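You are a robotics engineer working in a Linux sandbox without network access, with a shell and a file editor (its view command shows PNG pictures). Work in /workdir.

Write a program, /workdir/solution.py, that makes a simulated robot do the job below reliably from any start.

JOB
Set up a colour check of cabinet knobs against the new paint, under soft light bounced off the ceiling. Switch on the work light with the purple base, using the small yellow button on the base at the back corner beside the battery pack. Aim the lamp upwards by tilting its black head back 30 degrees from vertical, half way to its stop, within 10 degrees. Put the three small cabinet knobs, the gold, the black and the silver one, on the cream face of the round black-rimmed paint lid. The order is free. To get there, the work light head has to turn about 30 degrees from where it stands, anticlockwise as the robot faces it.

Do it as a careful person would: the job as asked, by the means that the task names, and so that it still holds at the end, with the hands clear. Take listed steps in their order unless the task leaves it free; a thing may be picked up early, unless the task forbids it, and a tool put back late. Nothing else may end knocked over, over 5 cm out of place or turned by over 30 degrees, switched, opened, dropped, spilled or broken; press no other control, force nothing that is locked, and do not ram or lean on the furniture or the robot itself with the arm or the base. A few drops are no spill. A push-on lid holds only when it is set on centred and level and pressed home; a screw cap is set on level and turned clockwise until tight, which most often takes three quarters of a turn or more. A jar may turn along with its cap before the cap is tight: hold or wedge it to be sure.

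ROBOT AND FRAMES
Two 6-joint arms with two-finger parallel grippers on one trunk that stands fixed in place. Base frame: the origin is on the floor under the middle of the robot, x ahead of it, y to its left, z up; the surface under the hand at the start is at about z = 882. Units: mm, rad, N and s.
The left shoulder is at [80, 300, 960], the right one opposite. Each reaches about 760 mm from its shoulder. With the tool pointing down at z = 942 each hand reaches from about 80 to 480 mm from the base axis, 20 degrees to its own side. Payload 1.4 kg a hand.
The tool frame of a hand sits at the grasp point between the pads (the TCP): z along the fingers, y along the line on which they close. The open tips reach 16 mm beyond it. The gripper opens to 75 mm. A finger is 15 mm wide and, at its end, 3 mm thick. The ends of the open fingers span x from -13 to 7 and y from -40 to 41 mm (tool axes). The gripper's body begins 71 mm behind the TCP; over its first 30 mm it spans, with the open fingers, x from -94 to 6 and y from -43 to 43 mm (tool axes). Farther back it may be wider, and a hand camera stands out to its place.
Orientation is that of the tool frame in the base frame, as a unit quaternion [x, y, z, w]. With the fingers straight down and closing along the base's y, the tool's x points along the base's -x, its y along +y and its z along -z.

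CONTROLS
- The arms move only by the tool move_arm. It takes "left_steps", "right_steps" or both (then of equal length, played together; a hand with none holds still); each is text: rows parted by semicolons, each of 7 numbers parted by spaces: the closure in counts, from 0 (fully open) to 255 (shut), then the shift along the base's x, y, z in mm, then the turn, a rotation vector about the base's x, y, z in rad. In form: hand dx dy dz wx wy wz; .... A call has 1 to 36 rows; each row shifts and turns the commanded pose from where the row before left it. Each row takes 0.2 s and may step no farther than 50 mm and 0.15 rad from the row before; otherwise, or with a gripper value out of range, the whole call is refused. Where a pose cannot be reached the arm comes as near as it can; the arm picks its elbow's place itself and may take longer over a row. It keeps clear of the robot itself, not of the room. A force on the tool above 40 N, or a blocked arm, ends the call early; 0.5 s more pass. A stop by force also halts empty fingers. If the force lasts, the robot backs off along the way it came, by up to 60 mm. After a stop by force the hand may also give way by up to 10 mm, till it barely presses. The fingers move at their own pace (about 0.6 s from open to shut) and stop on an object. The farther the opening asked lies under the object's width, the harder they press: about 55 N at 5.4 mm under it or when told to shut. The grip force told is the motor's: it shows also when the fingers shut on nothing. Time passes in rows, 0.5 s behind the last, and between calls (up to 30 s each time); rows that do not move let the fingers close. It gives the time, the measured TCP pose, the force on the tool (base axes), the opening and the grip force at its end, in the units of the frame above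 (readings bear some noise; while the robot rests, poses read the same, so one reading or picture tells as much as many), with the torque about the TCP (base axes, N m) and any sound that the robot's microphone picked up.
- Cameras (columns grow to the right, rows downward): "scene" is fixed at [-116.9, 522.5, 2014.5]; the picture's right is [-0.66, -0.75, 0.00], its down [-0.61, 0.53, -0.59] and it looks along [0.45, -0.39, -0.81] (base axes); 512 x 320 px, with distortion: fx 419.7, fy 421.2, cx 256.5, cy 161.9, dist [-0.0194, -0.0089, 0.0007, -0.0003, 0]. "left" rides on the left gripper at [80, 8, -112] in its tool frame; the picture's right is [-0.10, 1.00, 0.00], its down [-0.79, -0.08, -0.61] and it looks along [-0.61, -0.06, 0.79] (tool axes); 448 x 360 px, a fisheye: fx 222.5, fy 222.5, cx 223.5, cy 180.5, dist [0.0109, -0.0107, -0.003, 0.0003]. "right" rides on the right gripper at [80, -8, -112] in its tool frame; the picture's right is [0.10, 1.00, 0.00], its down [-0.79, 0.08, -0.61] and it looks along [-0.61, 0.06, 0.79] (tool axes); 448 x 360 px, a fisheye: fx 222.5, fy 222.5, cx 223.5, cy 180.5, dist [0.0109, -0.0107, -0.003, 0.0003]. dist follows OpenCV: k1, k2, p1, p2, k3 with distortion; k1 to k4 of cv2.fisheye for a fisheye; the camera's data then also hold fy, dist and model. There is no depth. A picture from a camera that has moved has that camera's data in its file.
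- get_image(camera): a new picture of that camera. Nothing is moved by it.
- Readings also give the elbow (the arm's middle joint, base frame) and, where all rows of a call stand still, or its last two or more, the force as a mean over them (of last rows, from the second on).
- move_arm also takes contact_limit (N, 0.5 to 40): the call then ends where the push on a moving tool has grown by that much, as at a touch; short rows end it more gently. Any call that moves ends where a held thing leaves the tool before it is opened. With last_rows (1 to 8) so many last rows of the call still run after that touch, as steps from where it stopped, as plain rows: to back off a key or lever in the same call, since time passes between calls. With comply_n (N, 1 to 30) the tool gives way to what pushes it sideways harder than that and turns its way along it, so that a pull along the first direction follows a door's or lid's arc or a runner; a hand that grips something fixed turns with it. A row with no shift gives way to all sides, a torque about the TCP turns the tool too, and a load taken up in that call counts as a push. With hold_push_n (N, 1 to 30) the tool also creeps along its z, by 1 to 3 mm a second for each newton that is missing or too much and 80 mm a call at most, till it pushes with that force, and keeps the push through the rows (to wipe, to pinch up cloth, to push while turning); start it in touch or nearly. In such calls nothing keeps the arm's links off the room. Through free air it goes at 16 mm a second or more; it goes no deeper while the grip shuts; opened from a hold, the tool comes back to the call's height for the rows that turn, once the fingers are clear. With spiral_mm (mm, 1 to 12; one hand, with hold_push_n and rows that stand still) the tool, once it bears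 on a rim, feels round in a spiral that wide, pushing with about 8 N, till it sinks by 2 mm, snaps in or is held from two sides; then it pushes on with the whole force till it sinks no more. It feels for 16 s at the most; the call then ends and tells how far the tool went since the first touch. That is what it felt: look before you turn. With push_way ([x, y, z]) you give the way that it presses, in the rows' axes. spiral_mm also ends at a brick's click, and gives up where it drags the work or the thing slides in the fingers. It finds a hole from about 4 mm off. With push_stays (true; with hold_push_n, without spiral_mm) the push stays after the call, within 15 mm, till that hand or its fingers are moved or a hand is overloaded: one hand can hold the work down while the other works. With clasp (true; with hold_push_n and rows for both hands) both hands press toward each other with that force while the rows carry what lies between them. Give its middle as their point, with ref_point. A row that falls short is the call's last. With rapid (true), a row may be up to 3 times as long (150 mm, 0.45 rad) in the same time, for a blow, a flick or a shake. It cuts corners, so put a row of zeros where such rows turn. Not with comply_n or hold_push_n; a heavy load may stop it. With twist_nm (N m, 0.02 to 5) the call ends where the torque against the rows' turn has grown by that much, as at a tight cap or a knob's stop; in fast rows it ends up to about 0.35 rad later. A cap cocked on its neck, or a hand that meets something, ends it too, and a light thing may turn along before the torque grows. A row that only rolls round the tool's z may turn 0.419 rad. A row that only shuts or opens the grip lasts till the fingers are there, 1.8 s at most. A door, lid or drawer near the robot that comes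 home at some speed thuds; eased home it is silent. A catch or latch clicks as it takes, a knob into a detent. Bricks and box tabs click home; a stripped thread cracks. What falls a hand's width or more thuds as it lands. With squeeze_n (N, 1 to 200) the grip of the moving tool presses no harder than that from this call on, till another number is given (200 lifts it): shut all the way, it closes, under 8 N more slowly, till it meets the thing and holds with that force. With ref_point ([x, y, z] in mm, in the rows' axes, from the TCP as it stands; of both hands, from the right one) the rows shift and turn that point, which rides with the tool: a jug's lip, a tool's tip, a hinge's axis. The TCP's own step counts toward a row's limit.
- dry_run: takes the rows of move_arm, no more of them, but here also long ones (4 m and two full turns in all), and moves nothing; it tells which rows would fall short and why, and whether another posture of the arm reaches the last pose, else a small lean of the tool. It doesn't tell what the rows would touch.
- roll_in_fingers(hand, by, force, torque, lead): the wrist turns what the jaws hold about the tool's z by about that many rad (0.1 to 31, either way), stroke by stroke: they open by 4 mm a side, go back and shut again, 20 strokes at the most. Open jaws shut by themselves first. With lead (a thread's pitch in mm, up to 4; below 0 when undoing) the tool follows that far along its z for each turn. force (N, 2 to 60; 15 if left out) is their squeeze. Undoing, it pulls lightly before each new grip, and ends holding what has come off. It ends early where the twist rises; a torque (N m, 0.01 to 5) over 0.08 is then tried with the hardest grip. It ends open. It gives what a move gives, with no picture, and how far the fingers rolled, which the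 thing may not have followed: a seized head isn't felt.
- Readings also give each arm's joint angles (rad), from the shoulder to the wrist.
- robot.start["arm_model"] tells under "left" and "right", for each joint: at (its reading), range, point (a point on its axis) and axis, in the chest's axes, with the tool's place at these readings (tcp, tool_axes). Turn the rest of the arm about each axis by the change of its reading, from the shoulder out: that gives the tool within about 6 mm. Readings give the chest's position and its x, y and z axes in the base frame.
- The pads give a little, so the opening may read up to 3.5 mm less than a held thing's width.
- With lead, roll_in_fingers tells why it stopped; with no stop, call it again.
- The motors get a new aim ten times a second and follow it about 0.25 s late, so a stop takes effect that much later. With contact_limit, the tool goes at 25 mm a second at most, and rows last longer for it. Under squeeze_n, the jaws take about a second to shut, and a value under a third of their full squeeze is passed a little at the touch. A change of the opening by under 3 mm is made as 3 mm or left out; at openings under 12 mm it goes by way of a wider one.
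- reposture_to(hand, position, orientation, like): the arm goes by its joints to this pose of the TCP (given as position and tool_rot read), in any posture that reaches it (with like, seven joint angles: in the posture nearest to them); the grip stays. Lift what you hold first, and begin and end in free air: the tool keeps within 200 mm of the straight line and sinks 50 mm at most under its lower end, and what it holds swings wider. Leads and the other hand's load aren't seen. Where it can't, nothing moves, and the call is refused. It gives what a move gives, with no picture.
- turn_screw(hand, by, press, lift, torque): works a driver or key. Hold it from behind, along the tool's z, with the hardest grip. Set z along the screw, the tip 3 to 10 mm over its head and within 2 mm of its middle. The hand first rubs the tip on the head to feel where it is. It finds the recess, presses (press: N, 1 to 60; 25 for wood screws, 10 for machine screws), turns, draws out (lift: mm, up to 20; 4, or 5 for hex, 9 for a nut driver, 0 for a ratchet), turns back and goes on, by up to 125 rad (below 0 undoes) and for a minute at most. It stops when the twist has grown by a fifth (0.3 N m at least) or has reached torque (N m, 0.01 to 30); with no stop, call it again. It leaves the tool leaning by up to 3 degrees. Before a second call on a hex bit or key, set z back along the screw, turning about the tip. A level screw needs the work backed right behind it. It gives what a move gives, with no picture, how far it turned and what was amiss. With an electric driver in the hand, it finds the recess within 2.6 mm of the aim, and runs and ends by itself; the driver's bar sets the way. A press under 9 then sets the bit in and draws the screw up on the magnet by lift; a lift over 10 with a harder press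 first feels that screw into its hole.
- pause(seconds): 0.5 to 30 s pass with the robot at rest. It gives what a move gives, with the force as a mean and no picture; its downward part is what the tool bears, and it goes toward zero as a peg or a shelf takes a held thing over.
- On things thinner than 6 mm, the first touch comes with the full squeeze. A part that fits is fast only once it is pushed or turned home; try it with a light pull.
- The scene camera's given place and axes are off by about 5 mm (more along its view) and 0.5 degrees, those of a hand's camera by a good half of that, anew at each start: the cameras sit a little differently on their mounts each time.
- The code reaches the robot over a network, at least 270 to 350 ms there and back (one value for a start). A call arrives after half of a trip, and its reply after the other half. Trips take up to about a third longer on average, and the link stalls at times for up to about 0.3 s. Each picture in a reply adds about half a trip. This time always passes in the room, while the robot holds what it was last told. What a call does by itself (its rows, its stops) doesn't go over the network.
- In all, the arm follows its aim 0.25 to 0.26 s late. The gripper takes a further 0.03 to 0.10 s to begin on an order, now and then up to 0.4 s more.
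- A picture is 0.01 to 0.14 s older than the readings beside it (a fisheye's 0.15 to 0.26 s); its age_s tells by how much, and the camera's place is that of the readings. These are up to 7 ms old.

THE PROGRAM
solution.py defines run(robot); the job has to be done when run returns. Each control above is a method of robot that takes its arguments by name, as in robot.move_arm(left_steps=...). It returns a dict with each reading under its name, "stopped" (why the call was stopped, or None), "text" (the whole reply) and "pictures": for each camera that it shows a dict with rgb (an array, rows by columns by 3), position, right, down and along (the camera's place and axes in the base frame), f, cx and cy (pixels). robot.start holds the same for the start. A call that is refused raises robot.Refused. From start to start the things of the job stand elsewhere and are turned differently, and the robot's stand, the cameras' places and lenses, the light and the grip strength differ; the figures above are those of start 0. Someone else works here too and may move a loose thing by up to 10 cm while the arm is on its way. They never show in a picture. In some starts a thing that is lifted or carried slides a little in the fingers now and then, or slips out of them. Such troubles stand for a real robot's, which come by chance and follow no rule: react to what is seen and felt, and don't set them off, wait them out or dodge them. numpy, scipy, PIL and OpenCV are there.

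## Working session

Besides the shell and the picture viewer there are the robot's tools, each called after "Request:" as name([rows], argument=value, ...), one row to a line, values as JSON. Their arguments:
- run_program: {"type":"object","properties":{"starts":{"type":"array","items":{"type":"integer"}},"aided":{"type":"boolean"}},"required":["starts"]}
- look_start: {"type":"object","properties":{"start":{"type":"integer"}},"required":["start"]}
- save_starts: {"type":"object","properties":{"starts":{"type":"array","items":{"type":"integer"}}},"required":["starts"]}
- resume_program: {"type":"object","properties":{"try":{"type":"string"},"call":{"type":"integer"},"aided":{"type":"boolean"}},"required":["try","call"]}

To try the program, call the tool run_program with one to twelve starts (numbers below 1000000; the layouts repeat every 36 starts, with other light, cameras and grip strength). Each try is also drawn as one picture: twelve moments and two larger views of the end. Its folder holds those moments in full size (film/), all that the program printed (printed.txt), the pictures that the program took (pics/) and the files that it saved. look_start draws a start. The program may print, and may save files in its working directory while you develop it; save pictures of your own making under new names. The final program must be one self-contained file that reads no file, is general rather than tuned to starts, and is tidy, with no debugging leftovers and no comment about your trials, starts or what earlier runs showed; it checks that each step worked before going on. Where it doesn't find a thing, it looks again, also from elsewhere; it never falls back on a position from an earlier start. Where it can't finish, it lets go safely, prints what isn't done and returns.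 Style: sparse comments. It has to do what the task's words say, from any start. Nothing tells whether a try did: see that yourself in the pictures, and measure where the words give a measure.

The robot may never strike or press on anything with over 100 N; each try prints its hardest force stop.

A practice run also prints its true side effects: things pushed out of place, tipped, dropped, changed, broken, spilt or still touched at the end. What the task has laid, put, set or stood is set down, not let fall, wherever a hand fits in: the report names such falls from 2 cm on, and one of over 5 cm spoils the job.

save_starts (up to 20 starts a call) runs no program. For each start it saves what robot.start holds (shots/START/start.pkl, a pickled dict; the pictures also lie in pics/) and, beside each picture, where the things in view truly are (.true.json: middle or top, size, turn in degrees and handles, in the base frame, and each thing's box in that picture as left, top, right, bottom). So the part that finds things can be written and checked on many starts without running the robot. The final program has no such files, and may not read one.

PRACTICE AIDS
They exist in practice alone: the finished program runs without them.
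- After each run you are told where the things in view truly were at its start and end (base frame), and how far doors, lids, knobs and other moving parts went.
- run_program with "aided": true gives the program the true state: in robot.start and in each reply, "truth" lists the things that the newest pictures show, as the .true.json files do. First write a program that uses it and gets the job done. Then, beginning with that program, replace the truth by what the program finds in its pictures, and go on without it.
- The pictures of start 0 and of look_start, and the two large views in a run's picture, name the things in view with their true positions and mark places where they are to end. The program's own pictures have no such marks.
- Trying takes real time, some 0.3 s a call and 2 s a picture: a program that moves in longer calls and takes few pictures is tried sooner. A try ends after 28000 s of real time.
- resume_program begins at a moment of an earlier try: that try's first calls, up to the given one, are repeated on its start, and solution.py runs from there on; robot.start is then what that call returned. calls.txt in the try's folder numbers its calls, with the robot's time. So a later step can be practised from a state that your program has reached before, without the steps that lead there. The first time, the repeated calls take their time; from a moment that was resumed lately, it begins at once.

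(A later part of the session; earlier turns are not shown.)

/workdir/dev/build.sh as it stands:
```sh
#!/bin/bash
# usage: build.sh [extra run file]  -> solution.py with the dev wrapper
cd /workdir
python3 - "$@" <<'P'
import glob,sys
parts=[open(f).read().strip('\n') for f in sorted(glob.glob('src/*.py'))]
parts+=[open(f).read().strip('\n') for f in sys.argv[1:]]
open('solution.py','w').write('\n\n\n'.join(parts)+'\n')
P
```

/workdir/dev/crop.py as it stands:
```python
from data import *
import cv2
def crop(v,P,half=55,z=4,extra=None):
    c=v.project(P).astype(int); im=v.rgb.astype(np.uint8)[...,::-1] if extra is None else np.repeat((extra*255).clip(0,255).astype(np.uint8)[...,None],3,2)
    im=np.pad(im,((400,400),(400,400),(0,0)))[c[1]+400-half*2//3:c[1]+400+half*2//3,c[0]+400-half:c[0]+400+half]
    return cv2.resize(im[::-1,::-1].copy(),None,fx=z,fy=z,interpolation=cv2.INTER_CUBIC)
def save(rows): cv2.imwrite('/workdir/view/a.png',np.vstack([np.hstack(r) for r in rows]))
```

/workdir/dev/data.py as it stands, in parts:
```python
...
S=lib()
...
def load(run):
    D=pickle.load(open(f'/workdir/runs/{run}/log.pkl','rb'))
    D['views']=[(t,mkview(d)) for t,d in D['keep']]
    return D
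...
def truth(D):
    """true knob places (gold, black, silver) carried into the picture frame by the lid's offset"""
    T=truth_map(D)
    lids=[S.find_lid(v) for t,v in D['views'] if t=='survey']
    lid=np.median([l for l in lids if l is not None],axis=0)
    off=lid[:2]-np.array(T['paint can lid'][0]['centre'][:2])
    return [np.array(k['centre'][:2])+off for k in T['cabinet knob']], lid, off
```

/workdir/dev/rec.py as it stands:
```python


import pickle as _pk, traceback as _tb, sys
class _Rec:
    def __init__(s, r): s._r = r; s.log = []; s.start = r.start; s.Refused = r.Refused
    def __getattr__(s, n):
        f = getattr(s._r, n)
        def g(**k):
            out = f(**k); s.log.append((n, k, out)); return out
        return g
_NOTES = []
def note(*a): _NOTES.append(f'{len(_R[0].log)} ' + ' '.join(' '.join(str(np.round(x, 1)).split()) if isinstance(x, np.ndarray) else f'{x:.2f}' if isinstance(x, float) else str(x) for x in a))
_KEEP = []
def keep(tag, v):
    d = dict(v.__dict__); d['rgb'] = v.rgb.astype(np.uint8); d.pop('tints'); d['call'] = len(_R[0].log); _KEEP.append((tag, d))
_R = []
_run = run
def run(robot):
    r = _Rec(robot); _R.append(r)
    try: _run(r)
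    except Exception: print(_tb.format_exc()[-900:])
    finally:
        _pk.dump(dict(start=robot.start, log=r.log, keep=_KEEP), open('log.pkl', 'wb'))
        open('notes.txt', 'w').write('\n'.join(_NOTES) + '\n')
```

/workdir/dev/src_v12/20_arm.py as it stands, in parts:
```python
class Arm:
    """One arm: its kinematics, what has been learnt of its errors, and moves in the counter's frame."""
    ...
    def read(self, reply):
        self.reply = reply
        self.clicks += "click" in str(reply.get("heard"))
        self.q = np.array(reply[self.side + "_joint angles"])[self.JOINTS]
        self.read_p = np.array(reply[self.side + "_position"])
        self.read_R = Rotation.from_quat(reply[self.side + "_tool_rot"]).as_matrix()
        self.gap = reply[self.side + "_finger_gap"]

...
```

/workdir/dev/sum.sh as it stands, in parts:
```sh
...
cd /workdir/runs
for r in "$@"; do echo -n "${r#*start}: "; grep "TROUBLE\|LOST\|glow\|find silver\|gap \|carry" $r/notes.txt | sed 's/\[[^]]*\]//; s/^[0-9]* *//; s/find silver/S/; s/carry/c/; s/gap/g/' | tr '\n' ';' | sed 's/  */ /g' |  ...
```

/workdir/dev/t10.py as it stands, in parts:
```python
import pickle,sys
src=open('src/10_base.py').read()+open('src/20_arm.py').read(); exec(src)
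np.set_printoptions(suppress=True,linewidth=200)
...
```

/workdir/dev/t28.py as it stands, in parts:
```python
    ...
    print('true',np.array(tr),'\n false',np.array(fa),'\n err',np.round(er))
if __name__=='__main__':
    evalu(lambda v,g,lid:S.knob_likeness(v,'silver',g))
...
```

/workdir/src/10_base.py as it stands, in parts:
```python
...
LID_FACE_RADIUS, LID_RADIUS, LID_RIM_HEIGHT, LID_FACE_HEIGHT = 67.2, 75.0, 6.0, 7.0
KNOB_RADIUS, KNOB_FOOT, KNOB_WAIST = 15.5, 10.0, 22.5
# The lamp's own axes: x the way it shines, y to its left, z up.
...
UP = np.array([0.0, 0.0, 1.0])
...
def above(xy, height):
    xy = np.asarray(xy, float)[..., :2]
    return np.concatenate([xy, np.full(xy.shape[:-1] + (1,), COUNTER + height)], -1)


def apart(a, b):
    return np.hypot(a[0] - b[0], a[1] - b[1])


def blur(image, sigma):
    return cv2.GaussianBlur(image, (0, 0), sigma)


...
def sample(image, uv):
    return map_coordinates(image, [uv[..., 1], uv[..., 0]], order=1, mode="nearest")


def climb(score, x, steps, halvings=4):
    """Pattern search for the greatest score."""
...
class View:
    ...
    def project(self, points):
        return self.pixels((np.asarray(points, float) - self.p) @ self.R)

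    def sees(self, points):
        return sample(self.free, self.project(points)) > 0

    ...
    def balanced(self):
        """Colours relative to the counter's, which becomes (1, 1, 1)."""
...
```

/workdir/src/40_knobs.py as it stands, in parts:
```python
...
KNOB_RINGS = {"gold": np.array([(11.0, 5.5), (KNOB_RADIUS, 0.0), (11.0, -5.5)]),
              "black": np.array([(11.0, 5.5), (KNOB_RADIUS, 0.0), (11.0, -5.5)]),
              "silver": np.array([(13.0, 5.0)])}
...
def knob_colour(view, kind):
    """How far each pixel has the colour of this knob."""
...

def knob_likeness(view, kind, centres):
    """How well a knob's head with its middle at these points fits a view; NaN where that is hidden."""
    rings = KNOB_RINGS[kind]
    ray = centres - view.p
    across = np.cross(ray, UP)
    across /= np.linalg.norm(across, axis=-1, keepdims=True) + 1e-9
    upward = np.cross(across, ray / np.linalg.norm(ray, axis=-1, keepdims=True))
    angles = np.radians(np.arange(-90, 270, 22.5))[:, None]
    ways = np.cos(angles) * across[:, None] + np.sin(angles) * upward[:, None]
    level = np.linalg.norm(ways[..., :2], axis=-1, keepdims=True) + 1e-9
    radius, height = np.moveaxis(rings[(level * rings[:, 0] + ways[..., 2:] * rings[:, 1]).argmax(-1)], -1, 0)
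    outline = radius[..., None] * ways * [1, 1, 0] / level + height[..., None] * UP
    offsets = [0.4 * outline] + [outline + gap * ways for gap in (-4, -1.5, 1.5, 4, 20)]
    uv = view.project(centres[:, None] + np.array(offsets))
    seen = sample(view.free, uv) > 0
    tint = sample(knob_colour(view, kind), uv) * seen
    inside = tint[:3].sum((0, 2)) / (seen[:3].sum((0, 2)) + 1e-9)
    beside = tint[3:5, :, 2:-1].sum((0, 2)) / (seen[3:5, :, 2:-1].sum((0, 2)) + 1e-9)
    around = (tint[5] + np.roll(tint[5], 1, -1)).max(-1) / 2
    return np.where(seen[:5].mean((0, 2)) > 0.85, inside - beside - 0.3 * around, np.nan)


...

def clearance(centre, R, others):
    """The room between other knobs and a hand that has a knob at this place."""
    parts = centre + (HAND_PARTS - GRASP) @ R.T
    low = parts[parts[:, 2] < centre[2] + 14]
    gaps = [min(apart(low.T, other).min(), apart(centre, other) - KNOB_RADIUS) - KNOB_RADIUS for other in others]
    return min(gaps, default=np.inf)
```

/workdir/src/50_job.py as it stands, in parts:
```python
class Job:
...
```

View /workdir/view/a.png

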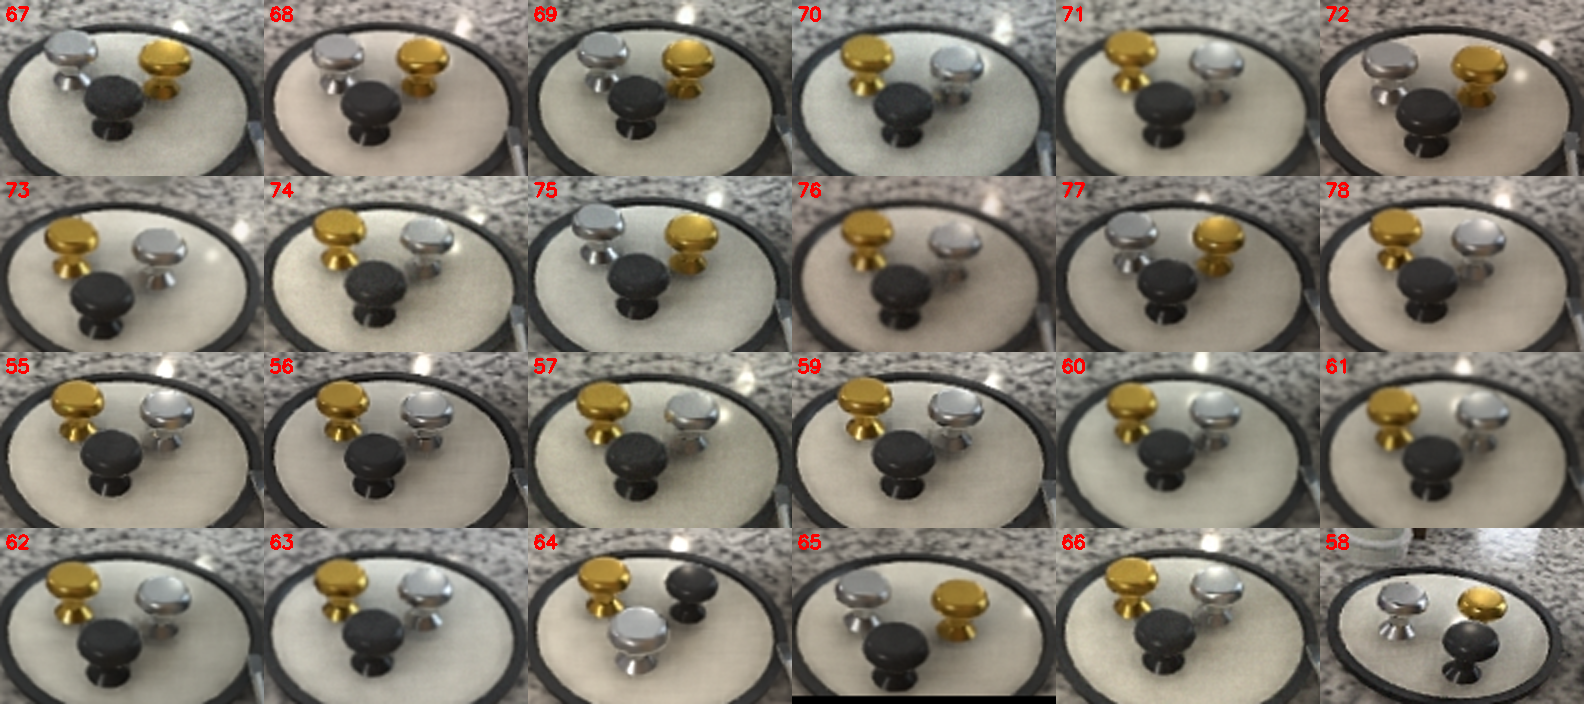

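```bash
cd /workdir; grep "head\|TROUBLE\|miss\|rest" runs/018_start74/notes.txt | cut -c1-100; cat > dev/drop.py <<'E'
_play, _carry, _fetch = Arm.play, Job.carry, Job.fetch
_D = dict(done=set(), armed=0, rng=np.random.default_rng())
def _fetch2(self, kind):
    _D['kind'] = kind
    _fetch(self, kind)
def _carry2(self, *a):
    if _D['kind'] not in _D['done']:
        _D['done'].add(_D['kind']); _D['armed'] = 2
    _carry(self, *a)
def _play2(self, rows, **o):
    if _D['armed']:
        _D['armed'] -= 1
        if _D['armed'] == 0:
            k = int(_D['rng'].integers(1, max(2, len(rows) - 3)))
            text = "; ".join(f"{255 if i < k else 125} " + " ".join(f"{v:.5f}" for v in row) for i, row in enumerate(rows))
            self.read(self.robot.move_arm(right_steps=text))
            self.read(self.robot.pause(seconds=1))
            note('DROPPED', _D['kind'], k, len(rows), [np.array(t['centre']) for t in self.reply.get('truth', []) if 'knob' in t['name']])
            rows = [np.zeros(6)] * 4
    _play(self, rows, **o)
Arm.play, Job.carry, Job.fetch = _play2, _carry2, _fetch2
Job.aim_head = Job.switch_on = lambda self: None
E
dev/build.sh dev/drop.py dev/rec.py
```

```text
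32 pick gold tilt 43 aside 0 miss [-1.4 -0.2 -2.8]
67 pick silver tilt 43 aside 0 miss [-3.9 -0.3 -2.1]
108 pick black tilt 34 aside 0 miss [-2.9 0.1 -2.5]
142 head 66 [ 5.650e+02 1.382e+02 -4.480e+01 -5.000e-01]
146   hold miss [-1.6 -0.8 -2. ]
147   rest 30.00 [-1.3 -1.1 -0.2] [ 0.9 -1. 0.2]
148   rest 1.69 [4.2 1.8 2.8] [ 4.3 -0.2 2.1]
149   rest 0.14 [2.7 1.4 1.8] [4.4 0. 1.9]
158 head 66 [564. 139.2 -43.3 31.5]
```

Request:
run_program(starts=[9,13,20,35], aided=true)

```text
start 9: the program ran to its end; ended at 396 s after 184 calls; force stops 1, the hardest at 40 N; side effects: cabinet knob was let fall 4 cm into its place; cabinet knob was let fall 4 cm into its place; picture: runs/019_start9/film.png
truly, at the start (base frame, mm): work light button middle [553.0, 212.0, 948.0], slid to -0.0 (shut 0.0, open 3.0); work light head middle [609.0, 91.0, 1030.0], turned to 0.0 degrees (shut 0.0, open 60.0); cabinet knob middle [445.0, -89.0, 929.0], turned 48.0 degrees; paint can lid middle [635.0, -122.0, 918.0], turned -90.0 degrees; cabinet knob middle [415.0, 24.0, 929.0], turned -88.0 degrees; cabinet knob middle [398.0, -190.0, 929.0], turned -87.0 degrees; dishwasher rinse button middle [388.0, -325.0, 755.0], slid to -0.0 (shut 0.0, open 3.0); dishwasher start button middle [388.0, -385.0, 755.0], slid to -0.0 (shut 0.0, open 3.0); flat screwdriver middle [529.0, -222.0, 929.0], turned 18.0 degrees; dishwasher cancel button middle [388.0, -445.0, 755.0], slid to -0.0 (shut 0.0, open 3.0); paint brush middle [498.0, -505.0, 959.0], turned -170.0 degrees; battery pack middle [545.0, 155.0, 968.0], turned 45.0 degrees; work light middle [570.0, 130.0, 980.0], turned 45.0 degrees; peninsula top drawer middle [605.0, 376.0, 774.0], slid to 0.0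 (shut 0.0, open 400.0); terry rag middle [540.0, 564.0, 927.0], its own corners [[456.0, 601.0, 922.0], [426.0, 558.0, 925.0], [596.0, 560.0, 933.0], [644.0, 613.0, 919.0]], 35% lying open; painting set box middle [555.0, -550.0, 949.0], turned -169.0 degrees
truly, at the end (base frame, mm): work light button middle [553.0, 212.0, 948.0], slid to -0.0 (shut 0.0, open 3.0); work light head middle [609.0, 91.0, 1030.0], turned to 0.0 degrees (shut 0.0, open 60.0); cabinet knob middle [621.0, -98.0, 936.0], turned 110.0 degrees; paint can lid middle [635.0, -122.0, 918.0], turned -90.0 degrees; cabinet knob middle [620.0, -158.0, 936.0], turned -157.0 degrees; cabinet knob middle [553.0, -201.0, 929.0], turned 104.0 degrees; paint brush middle [498.0, -505.0, 959.0], turned -170.0 degrees; roller cover middle [502.0, -591.0, 982.0], turned -162.0 degrees; flat screwdriver middle [531.0, -233.0, 929.0], turned 5.0 degrees; cardboard insert middle [555.0, -550.0, 935.0], turned -169.0 degrees; dishwasher start button middle [388.0, -385.0, 755.0], slid to -0.0 (shut 0.0, open 3.0); painting set box middle [555.0, -550.0, 949.0], turned -169.0 degrees; dishwasher rinse button middle [388.0, -325.0, 755.0], slid to -0.0 (shut 0.0, open 3.0); terry rag middle [540.0, 564.0, 927.0], its own corners [[456.0, 601.0, 922.0], [426.0, 558.0, 925.0], [596.0, 560.0, 933.0], [644.0, 613.0, 919.0]], 35% lying open; plaster flake middle [287.0, -752.0, 916.0], turned -40.0 degrees; crumpled shrink wrap middle [410.0, -766.0, 929.0], its own corners [[324.0, -705.0, 921.0], [352.0, -840.0, 923.0], [479.0, -819.0, 917.0], [462.0, -701.0, 915.0]], 47% lying open
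truly, parts that move: work light button slides from 0 (shut) to 3 (open) mm: -0 at the start, -0 to -0 on the way, -0 at the end; work light head turns from 0 (shut) to 60 (open) degrees: 0 at the start, 0 to 0 on the way, 0 at the end; dishwasher rinse button slides from 0 (shut) to 3 (open) mm: -0 at the start, -0 to -0 on the way, -0 at the end; dishwasher start button slides from 0 (shut) to 3 (open) mm: -0 at the start, -0 to -0 on the way, -0 at the end; dishwasher cancel button slides from 0 (shut) to 3 (open) mm: -0 at the start, -0 to -0 on the way, -0 at the end; peninsula top drawer slides from 0 (shut) to 400 (open) mm: 0 at the start, 0 to 0 on the way, 0 at the end
Not done, knobs onto the lid: not seen on the lid: silver

start 13: the program ran to its end; ended at 525 s after 244 calls; force stops 0; side effects: none; picture: runs/019_start13/film.png
truly, at the start (base frame, mm): work light button middle [553.0, 262.0, 948.0], slid to -0.0 (shut 0.0, open 3.0); work light head middle [609.0, 141.0, 1030.0], turned to 0.0 degrees (shut 0.0, open 60.0); cabinet knob middle [517.0, -15.0, 929.0], turned -97.0 degrees; paint can lid middle [635.0, -72.0, 918.0], turned -90.0 degrees; cabinet knob middle [411.0, 146.0, 929.0], turned -46.0 degrees; cabinet knob middle [406.0, -69.0, 929.0], turned 65.0 degrees; dishwasher rinse button middle [388.0, -275.0, 755.0], slid to -0.0 (shut 0.0, open 3.0); dishwasher start button middle [388.0, -335.0, 755.0], slid to -0.0 (shut 0.0, open 3.0); dishwasher cancel button middle [388.0, -395.0, 755.0], slid to -0.0 (shut 0.0, open 3.0); flat screwdriver middle [529.0, -172.0, 929.0], turned 18.0 degrees; paint brush middle [498.0, -455.0, 959.0], turned -170.0 degrees; battery pack middle [545.0, 205.0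, 968.0], turned 45.0 degrees; work light middle [570.0, 180.0, 980.0], turned 45.0 degrees; painting set box middle [555.0, -500.0, 949.0], turned -169.0 degrees; cardboard insert middle [555.0, -500.0, 935.0], turned -169.0 degrees; roller cover middle [502.0, -541.0, 982.0], turned -162.0 degrees
truly, at the end (base frame, mm): work light button middle [553.0, 262.0, 948.0], slid to -0.0 (shut 0.0, open 3.0); work light head middle [609.0, 141.0, 1030.0], turned to 0.0 degrees (shut 0.0, open 60.0); cabinet knob middle [622.0, -40.0, 936.0], turned -77.0 degrees; paint can lid middle [635.0, -72.0, 918.0], turned -90.0 degrees; cabinet knob middle [501.0, -81.0, 929.0], turned -55.0 degrees; cabinet knob middle [458.0, -81.0, 929.0], turned 82.0 degrees; paint brush middle [498.0, -455.0, 959.0], turned -170.0 degrees; roller cover middle [502.0, -541.0, 982.0], turned -162.0 degrees; plaster flake middle [287.0, -702.0, 916.0], turned -40.0 degrees; cardboard insert middle [555.0, -500.0, 935.0], turned -169.0 degrees; painting set box middle [555.0, -500.0, 949.0], turned -169.0 degrees; dishwasher cancel button middle [388.0, -395.0, 755.0], slid to -0.0 (shut 0.0, open 3.0); crumpled shrink wrap middle [410.0, -716.0, 929.0], its own corners [[324.0, -655.0, 921.0], [352.0, -790.0, 923.0], [479.0, -769.0, 917.0], [462.0, -651.0, 915.0]], 47% lying open; flat screwdriver middle [529.0, -172.0, 929.0], turned 18.0 degrees; dishwasher start button middle [388.0, -335.0, 755.0], slid to -0.0 (shut 0.0, open 3.0); dishwasher rinse button middle [388.0, -275.0, 755.0], slid to -0.0 (shut 0.0, open 3.0)
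truly, parts that move: work light button slides from 0 (shut) to 3 (open) mm: -0 at the start, -0 to -0 on the way, -0 at the end; work light head turns from 0 (shut) to 60 (open) degrees: 0 at the start, 0 to 0 on the way, 0 at the end; dishwasher rinse button slides from 0 (shut) to 3 (open) mm: -0 at the start, -0 to -0 on the way, -0 at the end; dishwasher start button slides from 0 (shut) to 3 (open) mm: -0 at the start, -0 to -0 on the way, -0 at the end; dishwasher cancel button slides from 0 (shut) to 3 (open) mm: -0 at the start, -0 to -0 on the way, -0 at the end; peninsula top drawer slides from 0 (shut) to 400 (open) mm: 0 at the start, 0 to 0 on the way, 0 at the end
Not done, knobs onto the lid: not seen on the lid: black, silver

start 20: the program ran to its end; ended at 406 s after 183 calls; force stops 0; side effects: none; picture: runs/019_start20/film.png
truly, at the start (base frame, mm): work light button middle [553.0, 112.0, 948.0], slid to -0.0 (shut 0.0, open 3.0); work light head middle [609.0, -9.0, 1030.0], turned to 0.0 degrees (shut 0.0, open 60.0); cabinet knob middle [497.0, -114.0, 929.0], turned -178.0 degrees; paint can lid middle [635.0, -222.0, 918.0], turned -90.0 degrees; cabinet knob middle [399.0, -70.0, 929.0], turned -176.0 degrees; cabinet knob middle [444.0, -219.0, 929.0], turned -42.0 degrees; flat screwdriver middle [529.0, -322.0, 929.0], turned 18.0 degrees; dishwasher rinse button middle [388.0, -425.0, 755.0], slid to -0.0 (shut 0.0, open 3.0); dishwasher start button middle [388.0, -485.0, 755.0], slid to -0.0 (shut 0.0, open 3.0); terry rag middle [540.0, 464.0, 927.0], its own corners [[456.0, 501.0, 922.0], [426.0, 458.0, 925.0], [596.0, 460.0, 933.0], [644.0, 513.0, 919.0]], 35% lying open; dishwasher cancel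 button middle [388.0, -545.0, 755.0], slid to -0.0 (shut 0.0, open 3.0); peninsula top drawer middle [605.0, 276.0, 774.0], slid to 0.0 (shut 0.0, open 400.0); battery pack middle [545.0, 55.0, 968.0], turned 45.0 degrees; paint brush middle [498.0, -605.0, 959.0], turned -170.0 degrees; work light middle [570.0, 30.0, 980.0], turned 45.0 degrees; small terry rag middle [690.0, 401.0, 929.0], its own corners [[719.0, 498.0, 921.0], [686.0, 490.0, 933.0], [666.0, 315.0, 925.0], [719.0, 301.0, 918.0]], 33% lying open
truly, at the end (base frame, mm): work light button middle [553.0, 112.0, 948.0], slid to -0.0 (shut 0.0, open 3.0); work light head middle [609.0, -9.0, 1030.0], turned to 0.0 degrees (shut 0.0, open 60.0); cabinet knob middle [639.0, -189.0, 936.0], turned 157.0 degrees; paint can lid middle [635.0, -222.0, 918.0], turned -90.0 degrees; cabinet knob middle [421.0, -174.0, 929.0], turned -108.0 degrees; cabinet knob middle [416.0, -221.0, 932.0], turned -116.0 degrees; flat screwdriver middle [529.0, -322.0, 929.0], turned 18.0 degrees; paint brush middle [498.0, -605.0, 959.0], turned -170.0 degrees; dishwasher rinse button middle [388.0, -425.0, 755.0], slid to -0.0 (shut 0.0, open 3.0); dishwasher start button middle [388.0, -485.0, 755.0], slid to -0.0 (shut 0.0, open 3.0); roller cover middle [502.0, -691.0, 982.0], turned -162.0 degrees; terry rag middle [540.0, 464.0, 927.0], its own corners [[456.0, 501.0, 922.0], [426.0, 458.0, 925.0], [596.0, 460.0, 933.0], [644.0, 513.0, 919.0]], 35% lying open; cardboard insert middle [555.0, -650.0, 935.0], turned -169.0 degrees; painting set box middle [555.0, -650.0, 949.0], turned -169.0 degrees; paint pail middle [695.0, -375.0, 998.0], turned -90.0 degrees
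truly, parts that move: work light button slides from 0 (shut) to 3 (open) mm: -0 at the start, -0 to -0 on the way, -0 at the end; work light head turns from 0 (shut) to 60 (open) degrees: 0 at the start, 0 to 0 on the way, 0 at the end; dishwasher rinse button slides from 0 (shut) to 3 (open) mm: -0 at the start, -0 to -0 on the way, -0 at the end; dishwasher start button slides from 0 (shut) to 3 (open) mm: -0 at the start, -0 to -0 on the way, -0 at the end; dishwasher cancel button slides from 0 (shut) to 3 (open) mm: -0 at the start, -0 to -0 on the way, -0 at the end; peninsula top drawer slides from 0 (shut) to 400 (open) mm: 0 at the start, 0 to 0 on the way, 0 at the end; dishwasher door turns from 0 (shut) to 88 (open) degrees: -0 at the start, -0 to -0 on the way, -0 at the end
Not done, knobs onto the lid: not seen on the lid: black, silver

start 35: the program ran to its end; ended at 498 s after 238 calls; force stops 0; side effects: none; picture: runs/019_start35/film.png
truly, at the start (base frame, mm): work light button middle [553.0, 162.0, 948.0], slid to -0.0 (shut 0.0, open 3.0); work light head middle [609.0, 41.0, 1030.0], turned to 0.0 degrees (shut 0.0, open 60.0); cabinet knob middle [478.0, -92.0, 929.0], turned 145.0 degrees; paint can lid middle [635.0, -172.0, 918.0], turned -90.0 degrees; cabinet knob middle [410.0, 36.0, 929.0], turned -149.0 degrees; cabinet knob middle [421.0, -149.0, 929.0], turned 96.0 degrees; flat screwdriver middle [529.0, -272.0, 929.0], turned 18.0 degrees; dishwasher start button middle [388.0, -435.0, 755.0], slid to -0.0 (shut 0.0, open 3.0); dishwasher cancel button middle [388.0, -495.0, 755.0], slid to -0.0 (shut 0.0, open 3.0); peninsula top drawer middle [605.0, 326.0, 774.0], slid to 0.0 (shut 0.0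, open 400.0); battery pack middle [545.0, 105.0, 968.0], turned 45.0 degrees; terry rag middle [540.0, 514.0, 927.0], its own corners [[456.0, 551.0, 922.0], [426.0, 508.0, 925.0], [596.0, 510.0, 933.0], [644.0, 563.0, 919.0]], 35% lying open; paint brush middle [498.0, -555.0, 959.0], turned -170.0 degrees; work light middle [570.0, 80.0, 980.0], turned 45.0 degrees; painting set box middle [555.0, -600.0, 949.0], turned -169.0 degrees; cardboard insert middle [555.0, -600.0, 935.0], turned -169.0 degrees
truly, at the end (base frame, mm): work light button middle [553.0, 162.0, 948.0], slid to -0.0 (shut 0.0, open 3.0); work light head middle [609.0, 41.0, 1030.0], turned to 0.0 degrees (shut 0.0, open 60.0); cabinet knob middle [625.0, -142.0, 936.0], turned -31.0 degrees; paint can lid middle [638.0, -172.0, 918.0], turned -90.0 degrees; cabinet knob middle [646.0, -187.0, 936.0], turned 173.0 degrees; cabinet knob middle [538.0, -221.0, 929.0], turned -93.0 degrees; paint brush middle [498.0, -555.0, 959.0], turned -170.0 degrees; flat screwdriver middle [529.0, -272.0, 929.0], turned 18.0 degrees; roller cover middle [502.0, -641.0, 982.0], turned -162.0 degrees; dishwasher start button middle [388.0, -435.0, 755.0], slid to -0.0 (shut 0.0, open 3.0); dishwasher rinse button middle [388.0, -375.0, 755.0], slid to -0.0 (shut 0.0, open 3.0); cardboard insert middle [555.0, -600.0, 935.0], turned -169.0 degrees; painting set box middle [555.0, -600.0, 949.0], turned -169.0 degrees; terry rag middle [540.0, 514.0, 927.0], its own corners [[456.0, 551.0, 922.0], [426.0, 508.0, 925.0], [596.0, 510.0, 933.0], [644.0, 563.0, 919.0]], 35% lying open; plaster flake middle [287.0, -802.0, 916.0], turned -40.0 degrees; paint pail middle [695.0, -325.0, 998.0], turned -90.0 degrees
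truly, parts that move: work light button slides from 0 (shut) to 3 (open) mm: -0 at the start, -0 to -0 on the way, -0 at the end; work light head turns from 0 (shut) to 60 (open) degrees: 0 at the start, 0 to 0 on the way, 0 at the end; dishwasher start button slides from 0 (shut) to 3 (open) mm: -0 at the start, -0 to -0 on the way, -0 at the end; dishwasher cancel button slides from 0 (shut) to 3 (open) mm: -0 at the start, -0 to -0 on the way, -0 at the end; peninsula top drawer slides from 0 (shut) to 400 (open) mm: 0 at the start, 0 to 0 on the way, 0 at the end; dishwasher door turns from 0 (shut) to 88 (open) degrees: -0 at the start, -0 to -0 on the way, -0 at the end; dishwasher rinse button slides from 0 (shut) to 3 (open) mm: -0 at the start, -0 to -0 on the way, -0 at the end
Not done, knobs onto the lid: not seen on the lid: silver
```

```bash
cd /workdir; for s in 9 13 20 35; do echo "== $s"; grep "DROPPED\|TROUBLE\|gap " runs/019_start$s/notes.txt | sed 's/array//g; s/[()]//g; s/  */ /g' | cut -c1-130 | head -24 | tr '\n' ';'; echo; done; cd dev; cat > lying.py <<'E'
from crop import *
rows=[]
for run in sys.argv[1:]:
    D=load(run); _,lid,off=truth(D); r=[]
    drops=[int(l.split()[0]) for l in open(f'/workdir/runs/{run}/notes.txt') if 'DROPPED' in l]
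    for c in drops:
        vs=[v for t,v in D['views'] if v.call>c and t.startswith(('wide','view_lid'))][:2]
        before=[np.array(t['centre']) for t in D['start']['truth'] if 'knob' in t['name']]
        for v in vs:
            T=[np.array(t['centre']) for t in D['log'][v.call-1][2].get('truth',[]) if 'knob' in t['name']]
            hand=np.array(D['log'][c-1][2]['right_position'])
            T=[t for t in T if min(S.apart(t,b) for b in before)>3]
            if not T: r.append(np.zeros((240,360,3),np.uint8)); continue
            P=min(T,key=lambda t:S.apart(t,hand))+[*off,0]
            r.append(crop(v,P,60,3))
    while len(r)<6: r.append(np.zeros((240,360,3),np.uint8))
    rows.append([cv2.resize(x,(270,180),interpolation=cv2.INTER_AREA) for x in r[:6]])
save(rows)
E
python3 lying.py 019_start{9,13,20,35}
```

```text
== 9
32 gap 29.30;35 DROPPED gold 4 14 [[510., -86., 929.], [415., 24., 929.], [ 398., -190., 929.]];38 TROUBLE the knob slipped;67 gap 14.00;74 TROUBLE the right arm was stopped: stopped in row 1 right hand: the force on the tool passed its limit at 40 N the readings are;101 gap 29.30;104 DROPPED silver 14 22 [[621., -98., 936.], [415., 24., 929.], [ 553., -201., 929.]];107 TROUBLE the knob slipped;148 gap 29.50;151 DROPPED black 16 21 [[621., -98., 936.], [ 620., -158., 936.], [ 553., -201., 929.]];154 TROUBLE the knob slipped;
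== 13
33 gap 28.90;36 DROPPED gold 3 10 [[545., -23., 929.], [411., 146., 929.], [406., -69., 929.]];39 TROUBLE the knob slipped;69 gap 0.00;69 TROUBLE the gold knob was missed;95 gap 0.00;95 TROUBLE the gold knob was missed;122 gap 28.80;157 gap 28.90;160 DROPPED silver 5 20 [[622., -40., 936.], [411., 146., 929.], [458., -81., 929.]];163 TROUBLE the knob slipped;206 gap 28.90;209 DROPPED black 17 24 [[622., -40., 936.], [501., -81., 929.], [458., -81., 929.]];212 TROUBLE the knob slipped;
== 20
32 gap 29.00;35 DROPPED gold 3 11 [[ 518., -142., 929.], [399., -70., 929.], [ 444., -219., 929.]];38 TROUBLE the knob slipped;67 gap 28.70;99 gap 29.00;102 DROPPED silver 1 16 [[ 639., -189., 936.], [399., -70., 929.], [ 416., -221., 932.]];105 TROUBLE the knob slipped;145 gap 29.00;148 DROPPED black 8 21 [[ 639., -189., 936.], [ 421., -174., 929.], [ 416., -221., 932.]];151 TROUBLE the knob slipped;
== 35
32 gap 29.20;35 DROPPED gold 7 11 [[ 513., -115., 929.], [410., 36., 929.], [ 421., -149., 929.]];38 TROUBLE the knob slipped;67 gap 19.20;100 gap 29.10;103 DROPPED silver 8 16 [[ 625., -142., 936.], [410., 36., 929.], [ 538., -221., 929.]];106 TROUBLE the knob slipped;147 gap 29.00;150 DROPPED black 10 23 [[ 625., -142., 936.], [491., -78., 929.], [ 538., -221., 929.]];153 TROUBLE the knob slipped;194 gap 29.10;
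```

View /workdir/view/a.png

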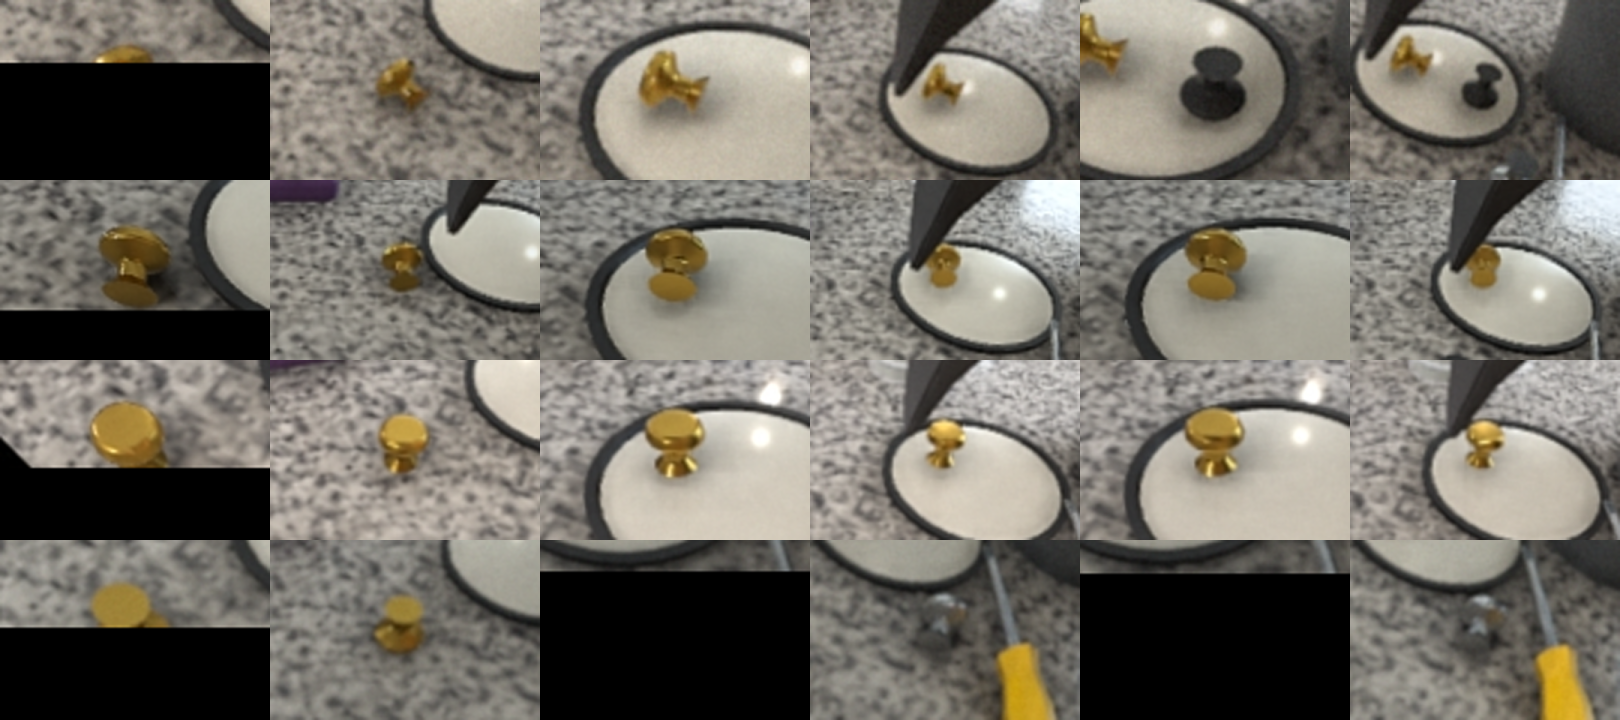

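```bash
cd /workdir/dev; cat > t41.py <<'E'
from crop import *
rows=[]
END={'019_start9':(553,-201),'019_start13':(458,-81),'019_start20':(416,-221),'019_start35':(538,-221)}
for run,xy in END.items():
    D=load(run); _,lid,off=truth(D)
    vs=[v for t,v in D['views'] if t.startswith('wide')][-7:]
    P=S.above(np.array(xy)+off,14)
    vs=[v for v in vs if v.sees(P[None])[0]][:6]
    r=[crop(v,P,33,4) for v in vs]
    def st(v):
        c=S.blur(v.balanced(),1.0); l=c.mean(-1)
        return 0.3+4*(c[...,2]-c[...,0])/(l+0.1)
    r2=[crop(v,P,33,4,st(v)) for v in vs]
    for x in (r,r2):
        while len(x)<6: x.append(x[0]*0)
        rows.append([cv2.resize(i,(240,140),interpolation=cv2.INTER_AREA) for i in x])
save(rows)
E
python3 t41.py
```

```text
(no output)
```

View /workdir/view/a.png

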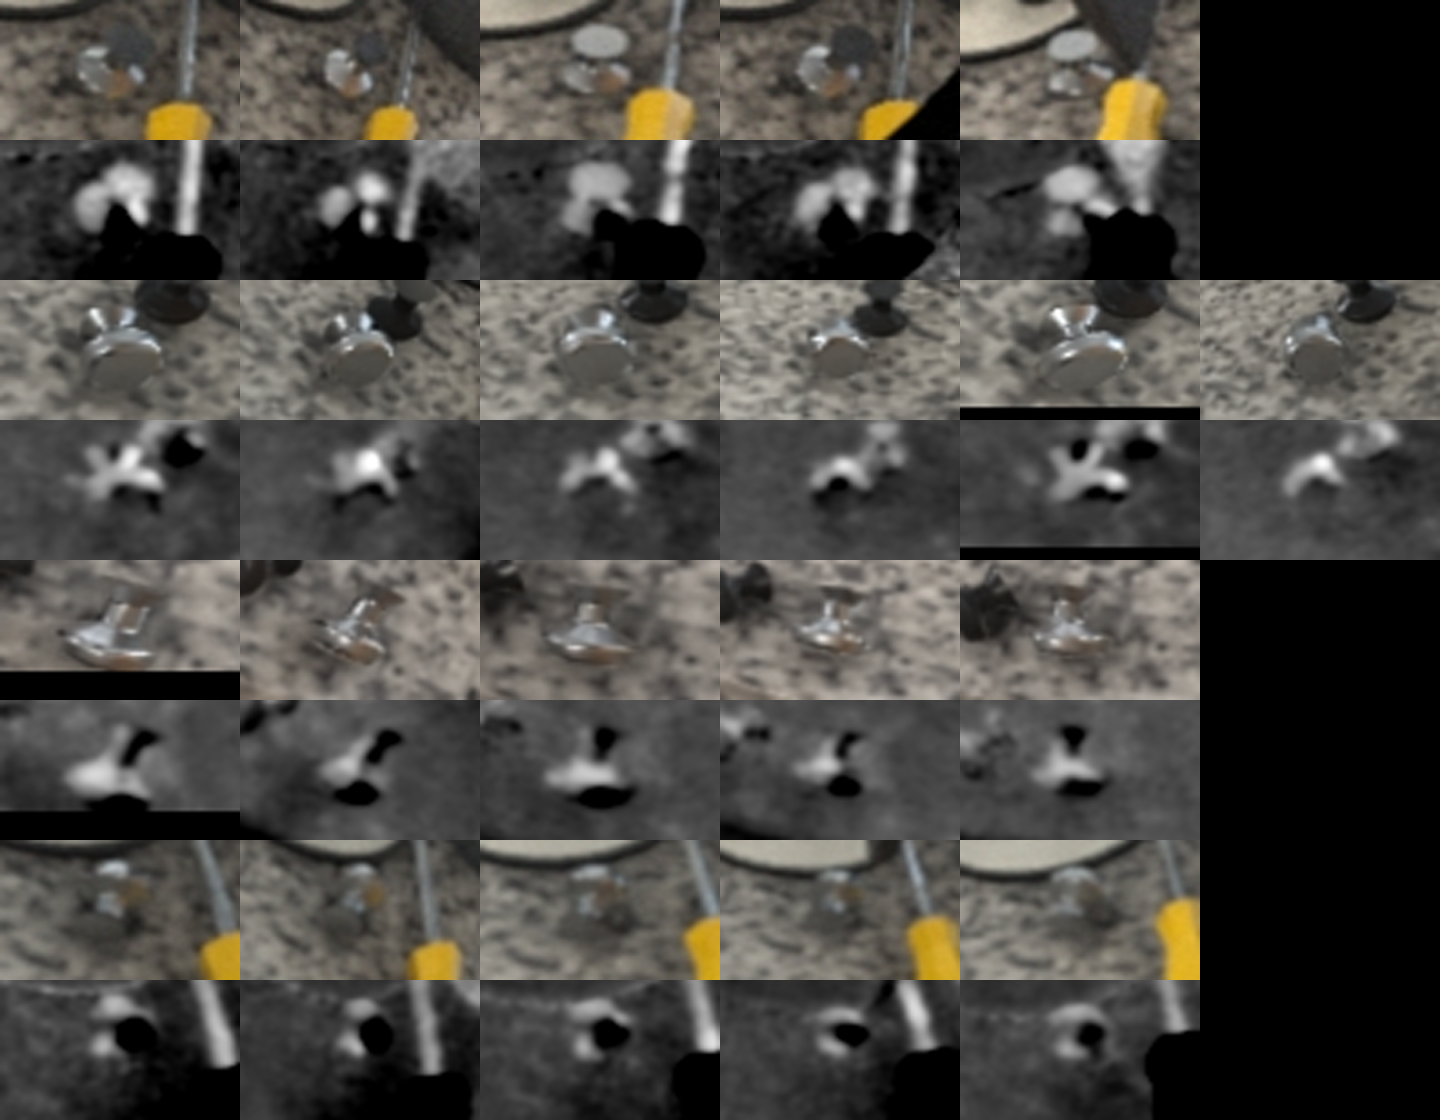

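```bash
cd /workdir; python3 - <<'E'
p='src/40_knobs.py'; s=open(p).read()
i=s.index('def knob_likeness'); j=s.index('def clearance')
s=s[:i]+'''def standing_outline(kind, ways):
    """Offsets from the head's middle: three rings inside the outline of a standing knob and three outside."""
    rings = KNOB_RINGS[kind]
    level = np.linalg.norm(ways[..., :2], axis=-1, keepdims=True) + 1e-9
    radius, height = np.moveaxis(rings[(level * rings[:, 0] + ways[..., 2:] * rings[:, 1]).argmax(-1)], -1, 0)
    outline = radius[..., None] * ways * [1, 1, 0] / level + height[..., None] * UP
    return [0.4 * outline] + [outline + gap * ways for gap in (-4, -1.5, 1.5, 4, 20)]


def knob_likeness(view, kind, centres, fallen):
    """How well a knob with its middle at these points fits a view; NaN where that is hidden."""
    ray = centres - view.p
    across = np.cross(ray, UP)
    across /= np.linalg.norm(across, axis=-1, keepdims=True) + 1e-9
    upward = np.cross(across, ray / np.linalg.norm(ray, axis=-1, keepdims=True))
    angles = np.radians(np.arange(-90, 270, 22.5))[:, None]
    ways = np.cos(angles) * across[:, None] + np.sin(angles) * upward[:, None]
    offsets = [radius * ways for radius in (4, 8, 12, 21, 25, 32)] if fallen else standing_outline(kind, ways)
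    uv = view.project(centres[:, None] + np.array(offsets))
    seen = sample(view.free, uv) > 0
    tint = sample(knob_colour(view, kind), uv) * seen
    inside = tint[:3].sum((0, 2)) / (seen[:3].sum((0, 2)) + 1e-9)
    beside = tint[3:5, :, 2:-1].sum((0, 2)) / (seen[3:5, :, 2:-1].sum((0, 2)) + 1e-9)
    around = (tint[5] + np.roll(tint[5], 1, -1)).max(-1) / 2
    return np.where(seen[:5].mean((0, 2)) > 0.85, inside - beside - (0.1 if fallen else 0.3) * around, np.nan)


def find_knob(views, kind, lid, near, reach, least=0.52, fallen=False, others=()):
    """The point to hold a knob by, within reach of a place and apart from other knobs, or None."""
    def score(centres):
        fits = np.array([knob_likeness(view, kind, centres, fallen) for view in views])
        return np.nansum(fits, 0) / np.maximum(np.isfinite(fits).sum(0), len(views) / 2)

    steps = np.arange(-reach, reach + 1, 5.0)
    grid = np.array(list(itertools.product(steps, steps)))
    grid = above(grid[np.hypot(*grid.T) <= reach] + near[:2], FALLEN_WAIST if fallen else KNOB_WAIST)
    grid[apart(grid.T, lid) < LID_RADIUS, 2] += LID_FACE_HEIGHT
    for other in others:
        grid = grid[apart(grid.T, other) > 24]
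    grid = grid[sum(sample(knob_colour(v, kind), v.project(grid)) * v.sees(grid) for v in views) > 0.3]
    if not len(grid):
        return None
    centre, sure = climb(lambda p: score(p[None])[0], grid[score(grid).argmax()], [2, 2, 0], 2)
    note('  find', kind, len(views), centre, round(sure, 2), 'fallen' * fallen)
    return centre if sure > least else None


'''+s[j:]
open(p,'w').write(s)
p='src/10_base.py'; s=open(p).read()
s=s.replace('KNOB_RADIUS, KNOB_FOOT, KNOB_WAIST = 15.5, 10.0, 22.5','KNOB_RADIUS, KNOB_FOOT, KNOB_WAIST, FALLEN_WAIST = 15.5, 10.0, 22.5, 18.0')
open(p,'w').write(s)
E
cd dev; cat > t42.py <<'E'
from data import *
import re
np.set_printoptions(precision=0,suppress=True,linewidth=220)
got=[]
S.note=lambda *a: got.append(a)
K=['gold','black','silver']
def cases(runs):
  for run in runs:
    D=load(run); _,lid,off=truth(D)
    for l in open(f'/workdir/runs/{run}/notes.txt'):
        if 'DROPPED' not in l: continue
        c=int(l.split()[0]); kind=l.split()[2]
        P=np.array(re.findall(r'-?\d+(?=\.)',l),float).reshape(3,3)+[*off,0]
        nxt=[v.call for t,v in D['views'] if v.call>c+3 and t=='pick']+[1e9]
        vs=[v for t,v in D['views'] if c<v.call<nxt[0] and t.startswith('wide')]
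        yield run,kind,P,lid,vs
if __name__=='__main__':
  for run,kind,P,lid,vs in cases(sys.argv[1:]):
    true=P[K.index(kind)]; others=[p for k,p in zip(K,P) if k!=kind]
    out=[]
    for views in (vs[:3],vs[:4],vs):
        got.clear(); S.find_knob(views,kind,lid,true,130,0,True,others); a=got[0] if got else None
        got.clear(); S.find_knob(views,kind,lid,true,160,0,True,others+[true+[x,y,0] for x in(-12,12) for y in(-12,12)]); b=got[0] if got else None
        out.append(f"{len(views)}: {a and (a[3]-true)[:2]} {a and a[4]} (2nd {b and b[4]})")
    print(run[9:],kind,true,*out,sep=' | ')
E
python3 t42.py 019_start{9,13,20,35}
```

```text
9 | gold | [512. -94. 929.] | 3: [-1.  2.] 0.77 (2nd 0.76) | 3: [-1.  2.] 0.77 (2nd 0.76) | 3: [-1.  2.] 0.77 (2nd 0.76)
9 | silver | [ 555. -209.  929.] | 3: [  46. -115.] 0.33 (2nd 0.36) | 4: [-2.  8.] 0.29 (2nd 0.27) | 7: [ 3. 10.] 0.26 (2nd 0.15)
9 | black | [ 622. -166.  936.] | 3: [-8.  2.] 0.66 (2nd 0.37) | 4: [-8.  2.] 0.66 (2nd 0.37) | 7: [-8.  2.] 0.66 (2nd 0.35)
13 | gold | [544. -12. 929.] | 3: [-1.  0.] 0.89 (2nd 0.79) | 3: [-1.  0.] 0.89 (2nd 0.79) | 3: [-1.  0.] 0.89 (2nd 0.79)
13 | silver | [457. -70. 929.] | 3: [6. 3.] 0.47 (2nd 0.24) | 4: [7. 3.] 0.46 (2nd 0.24) | 7: [7. 2.] 0.46 (2nd 0.23)
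13 | black | [500. -70. 929.] | 3: [-8. -3.] 0.69 (2nd 0.37) | 4: [-8. -3.] 0.7 (2nd 0.34) | 7: [-6. -2.] 0.7 (2nd 0.32)
20 | gold | [ 513. -136.  929.] | 3: [3. 0.] 0.95 (2nd 0.1) | 3: [3. 0.] 0.95 (2nd 0.1) | 3: [3. 0.] 0.95 (2nd 0.1)
20 | silver | [ 411. -215.  932.] | 3: [-6.  4.] 0.34 (2nd 0.27) | 4: [-5.  3.] 0.31 (2nd 0.24) | 7: [-5.  4.] 0.3 (2nd 0.25)
20 | black | [ 416. -168.  929.] | 3: [-4. -1.] 0.76 (2nd 0.43) | 4: [-4. -1.] 0.74 (2nd 0.4) | 7: [-5. -2.] 0.74 (2nd 0.35)
35 | gold | [ 503. -121.  929.] | 3: [-4.  0.] 0.9 (2nd 0.72) | 3: [-4.  0.] 0.9 (2nd 0.72) | 3: [-4.  0.] 0.9 (2nd 0.72)
35 | silver | [ 528. -227.  929.] | 3: [ 22. -42.] 0.28 (2nd 0.29) | 4: [ 24. -42.] 0.28 (2nd 0.28) | 7: [ 23. -45.] 0.24 (2nd 0.24)
35 | black | [481. -84. 929.] | 3: [4. 2.] 0.92 (2nd 0.54) | 4: [4. 2.] 0.92 (2nd 0.54) | 7: [4. 2.] 0.91 (2nd 0.53)
```

```bash
cd /workdir/dev; cat > t43.py <<'E'
from t42 import *
import itertools
def score(views,kind,c):
    fits=np.array([S.knob_likeness(v,kind,c,True) for v in views])
    return np.nansum(fits,0)/np.maximum(np.isfinite(fits).sum(0),len(views)/2)
def find(views,old,home,kind,lid,near,reach,others):
    st=np.arange(-reach,reach+1,5.); g=np.array(list(itertools.product(st,st)))
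    g=S.above(g[np.hypot(*g.T)<=reach]+near[:2],16); g[S.apart(g.T,lid)<75,2]+=7
    for o in others: g=g[S.apart(g.T,o)>24]
    s=score(views,kind,g)-np.clip(score(old,kind,g),0,1)*(S.apart(g.T,home)>35)
    c,_=S.climb(lambda p:score(views,kind,p[None])[0],g[s.argmax()],[2,2,2],2)
    return c,s.max()
for run,kind,P,lid,vs in cases(sys.argv[1:]):
    D=load(run); old=[v for t,v in D['views'] if t=='survey']; home=truth(D)[0][K.index(kind)]
    true=P[K.index(kind)]; others=[p for k,p in zip(K,P) if k!=kind]
    out=[]
    for views in (vs[:3],vs):
        a,sa=find(views,old,home,kind,lid,true,130,others)
        b,sb=find(views,old,home,kind,lid,true,160,others+[true+[x,y,0] for x in(-15,15) for y in(-15,15)])
        out.append(f"{len(views)}: {a-true} {sa:.2f} (2nd {sb:.2f} {b[:2]-true[:2]})")
    print(run[9:],kind,*out,sep=' | ')
E
python3 t43.py 019_start{9,13,20,35}
```

```text
9 | gold | 3: [ 4.  4. -2.] 0.74 (2nd 0.08 [  10. -140.]) | 3: [ 4.  4. -2.] 0.74 (2nd 0.08 [  10. -140.])
9 | silver | 3: [  42. -115.   12.] 0.29 (2nd 0.34 [  64. -125.]) | 7: [ 6. 10. -5.] 0.27 (2nd 0.14 [  64. -123.])
9 | black | 3: [-2.  1. -1.] 0.67 (2nd 0.25 [-42.  96.]) | 7: [-2.  1. -0.] 0.65 (2nd 0.17 [  5. -40.])
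13 | gold | 3: [2. 2. 2.] 0.88 (2nd 0.07 [ -23. -152.]) | 3: [2. 2. 2.] 0.88 (2nd 0.07 [ -23. -152.])
13 | silver | 3: [12.  4.  0.] 0.46 (2nd 0.05 [-67. -45.]) | 7: [8. 3. 3.] 0.45 (2nd 0.05 [114. -78.])
13 | black | 3: [-4. -1.  0.] 0.68 (2nd 0.28 [-144.   47.]) | 7: [-2. -0.  0.] 0.69 (2nd 0.26 [-60. -10.])
20 | gold | 3: [5. 2. 2.] 0.94 (2nd 0.06 [-157.   40.]) | 3: [5. 2. 2.] 0.94 (2nd 0.06 [-157.   40.])
20 | silver | 3: [-5.  4.  0.] 0.34 (2nd 0.02 [  -4. -147.]) | 7: [-4.  4.  0.] 0.29 (2nd 0.03 [-22. -58.])
20 | black | 3: [-3. -2.  2.] 0.74 (2nd 0.30 [-52.  54.]) | 7: [-2. -2. -3.] 0.74 (2nd 0.15 [-48.  80.])
35 | gold | 3: [ 2.  2. -2.] 0.90 (2nd 0.03 [-169.   -2.]) | 3: [ 2.  2. -2.] 0.90 (2nd 0.03 [-169.   -2.])
35 | silver | 3: [   0. -110.    8.] 0.17 (2nd 0.27 [  63. -140.]) | 7: [14.  5.  2.] 0.19 (2nd 0.14 [  64. -141.])
35 | black | 3: [0. 0. 1.] 0.91 (2nd 0.32 [-127.  -12.]) | 7: [4. 2. 2.] 0.89 (2nd 0.18 [  44. -147.])
```

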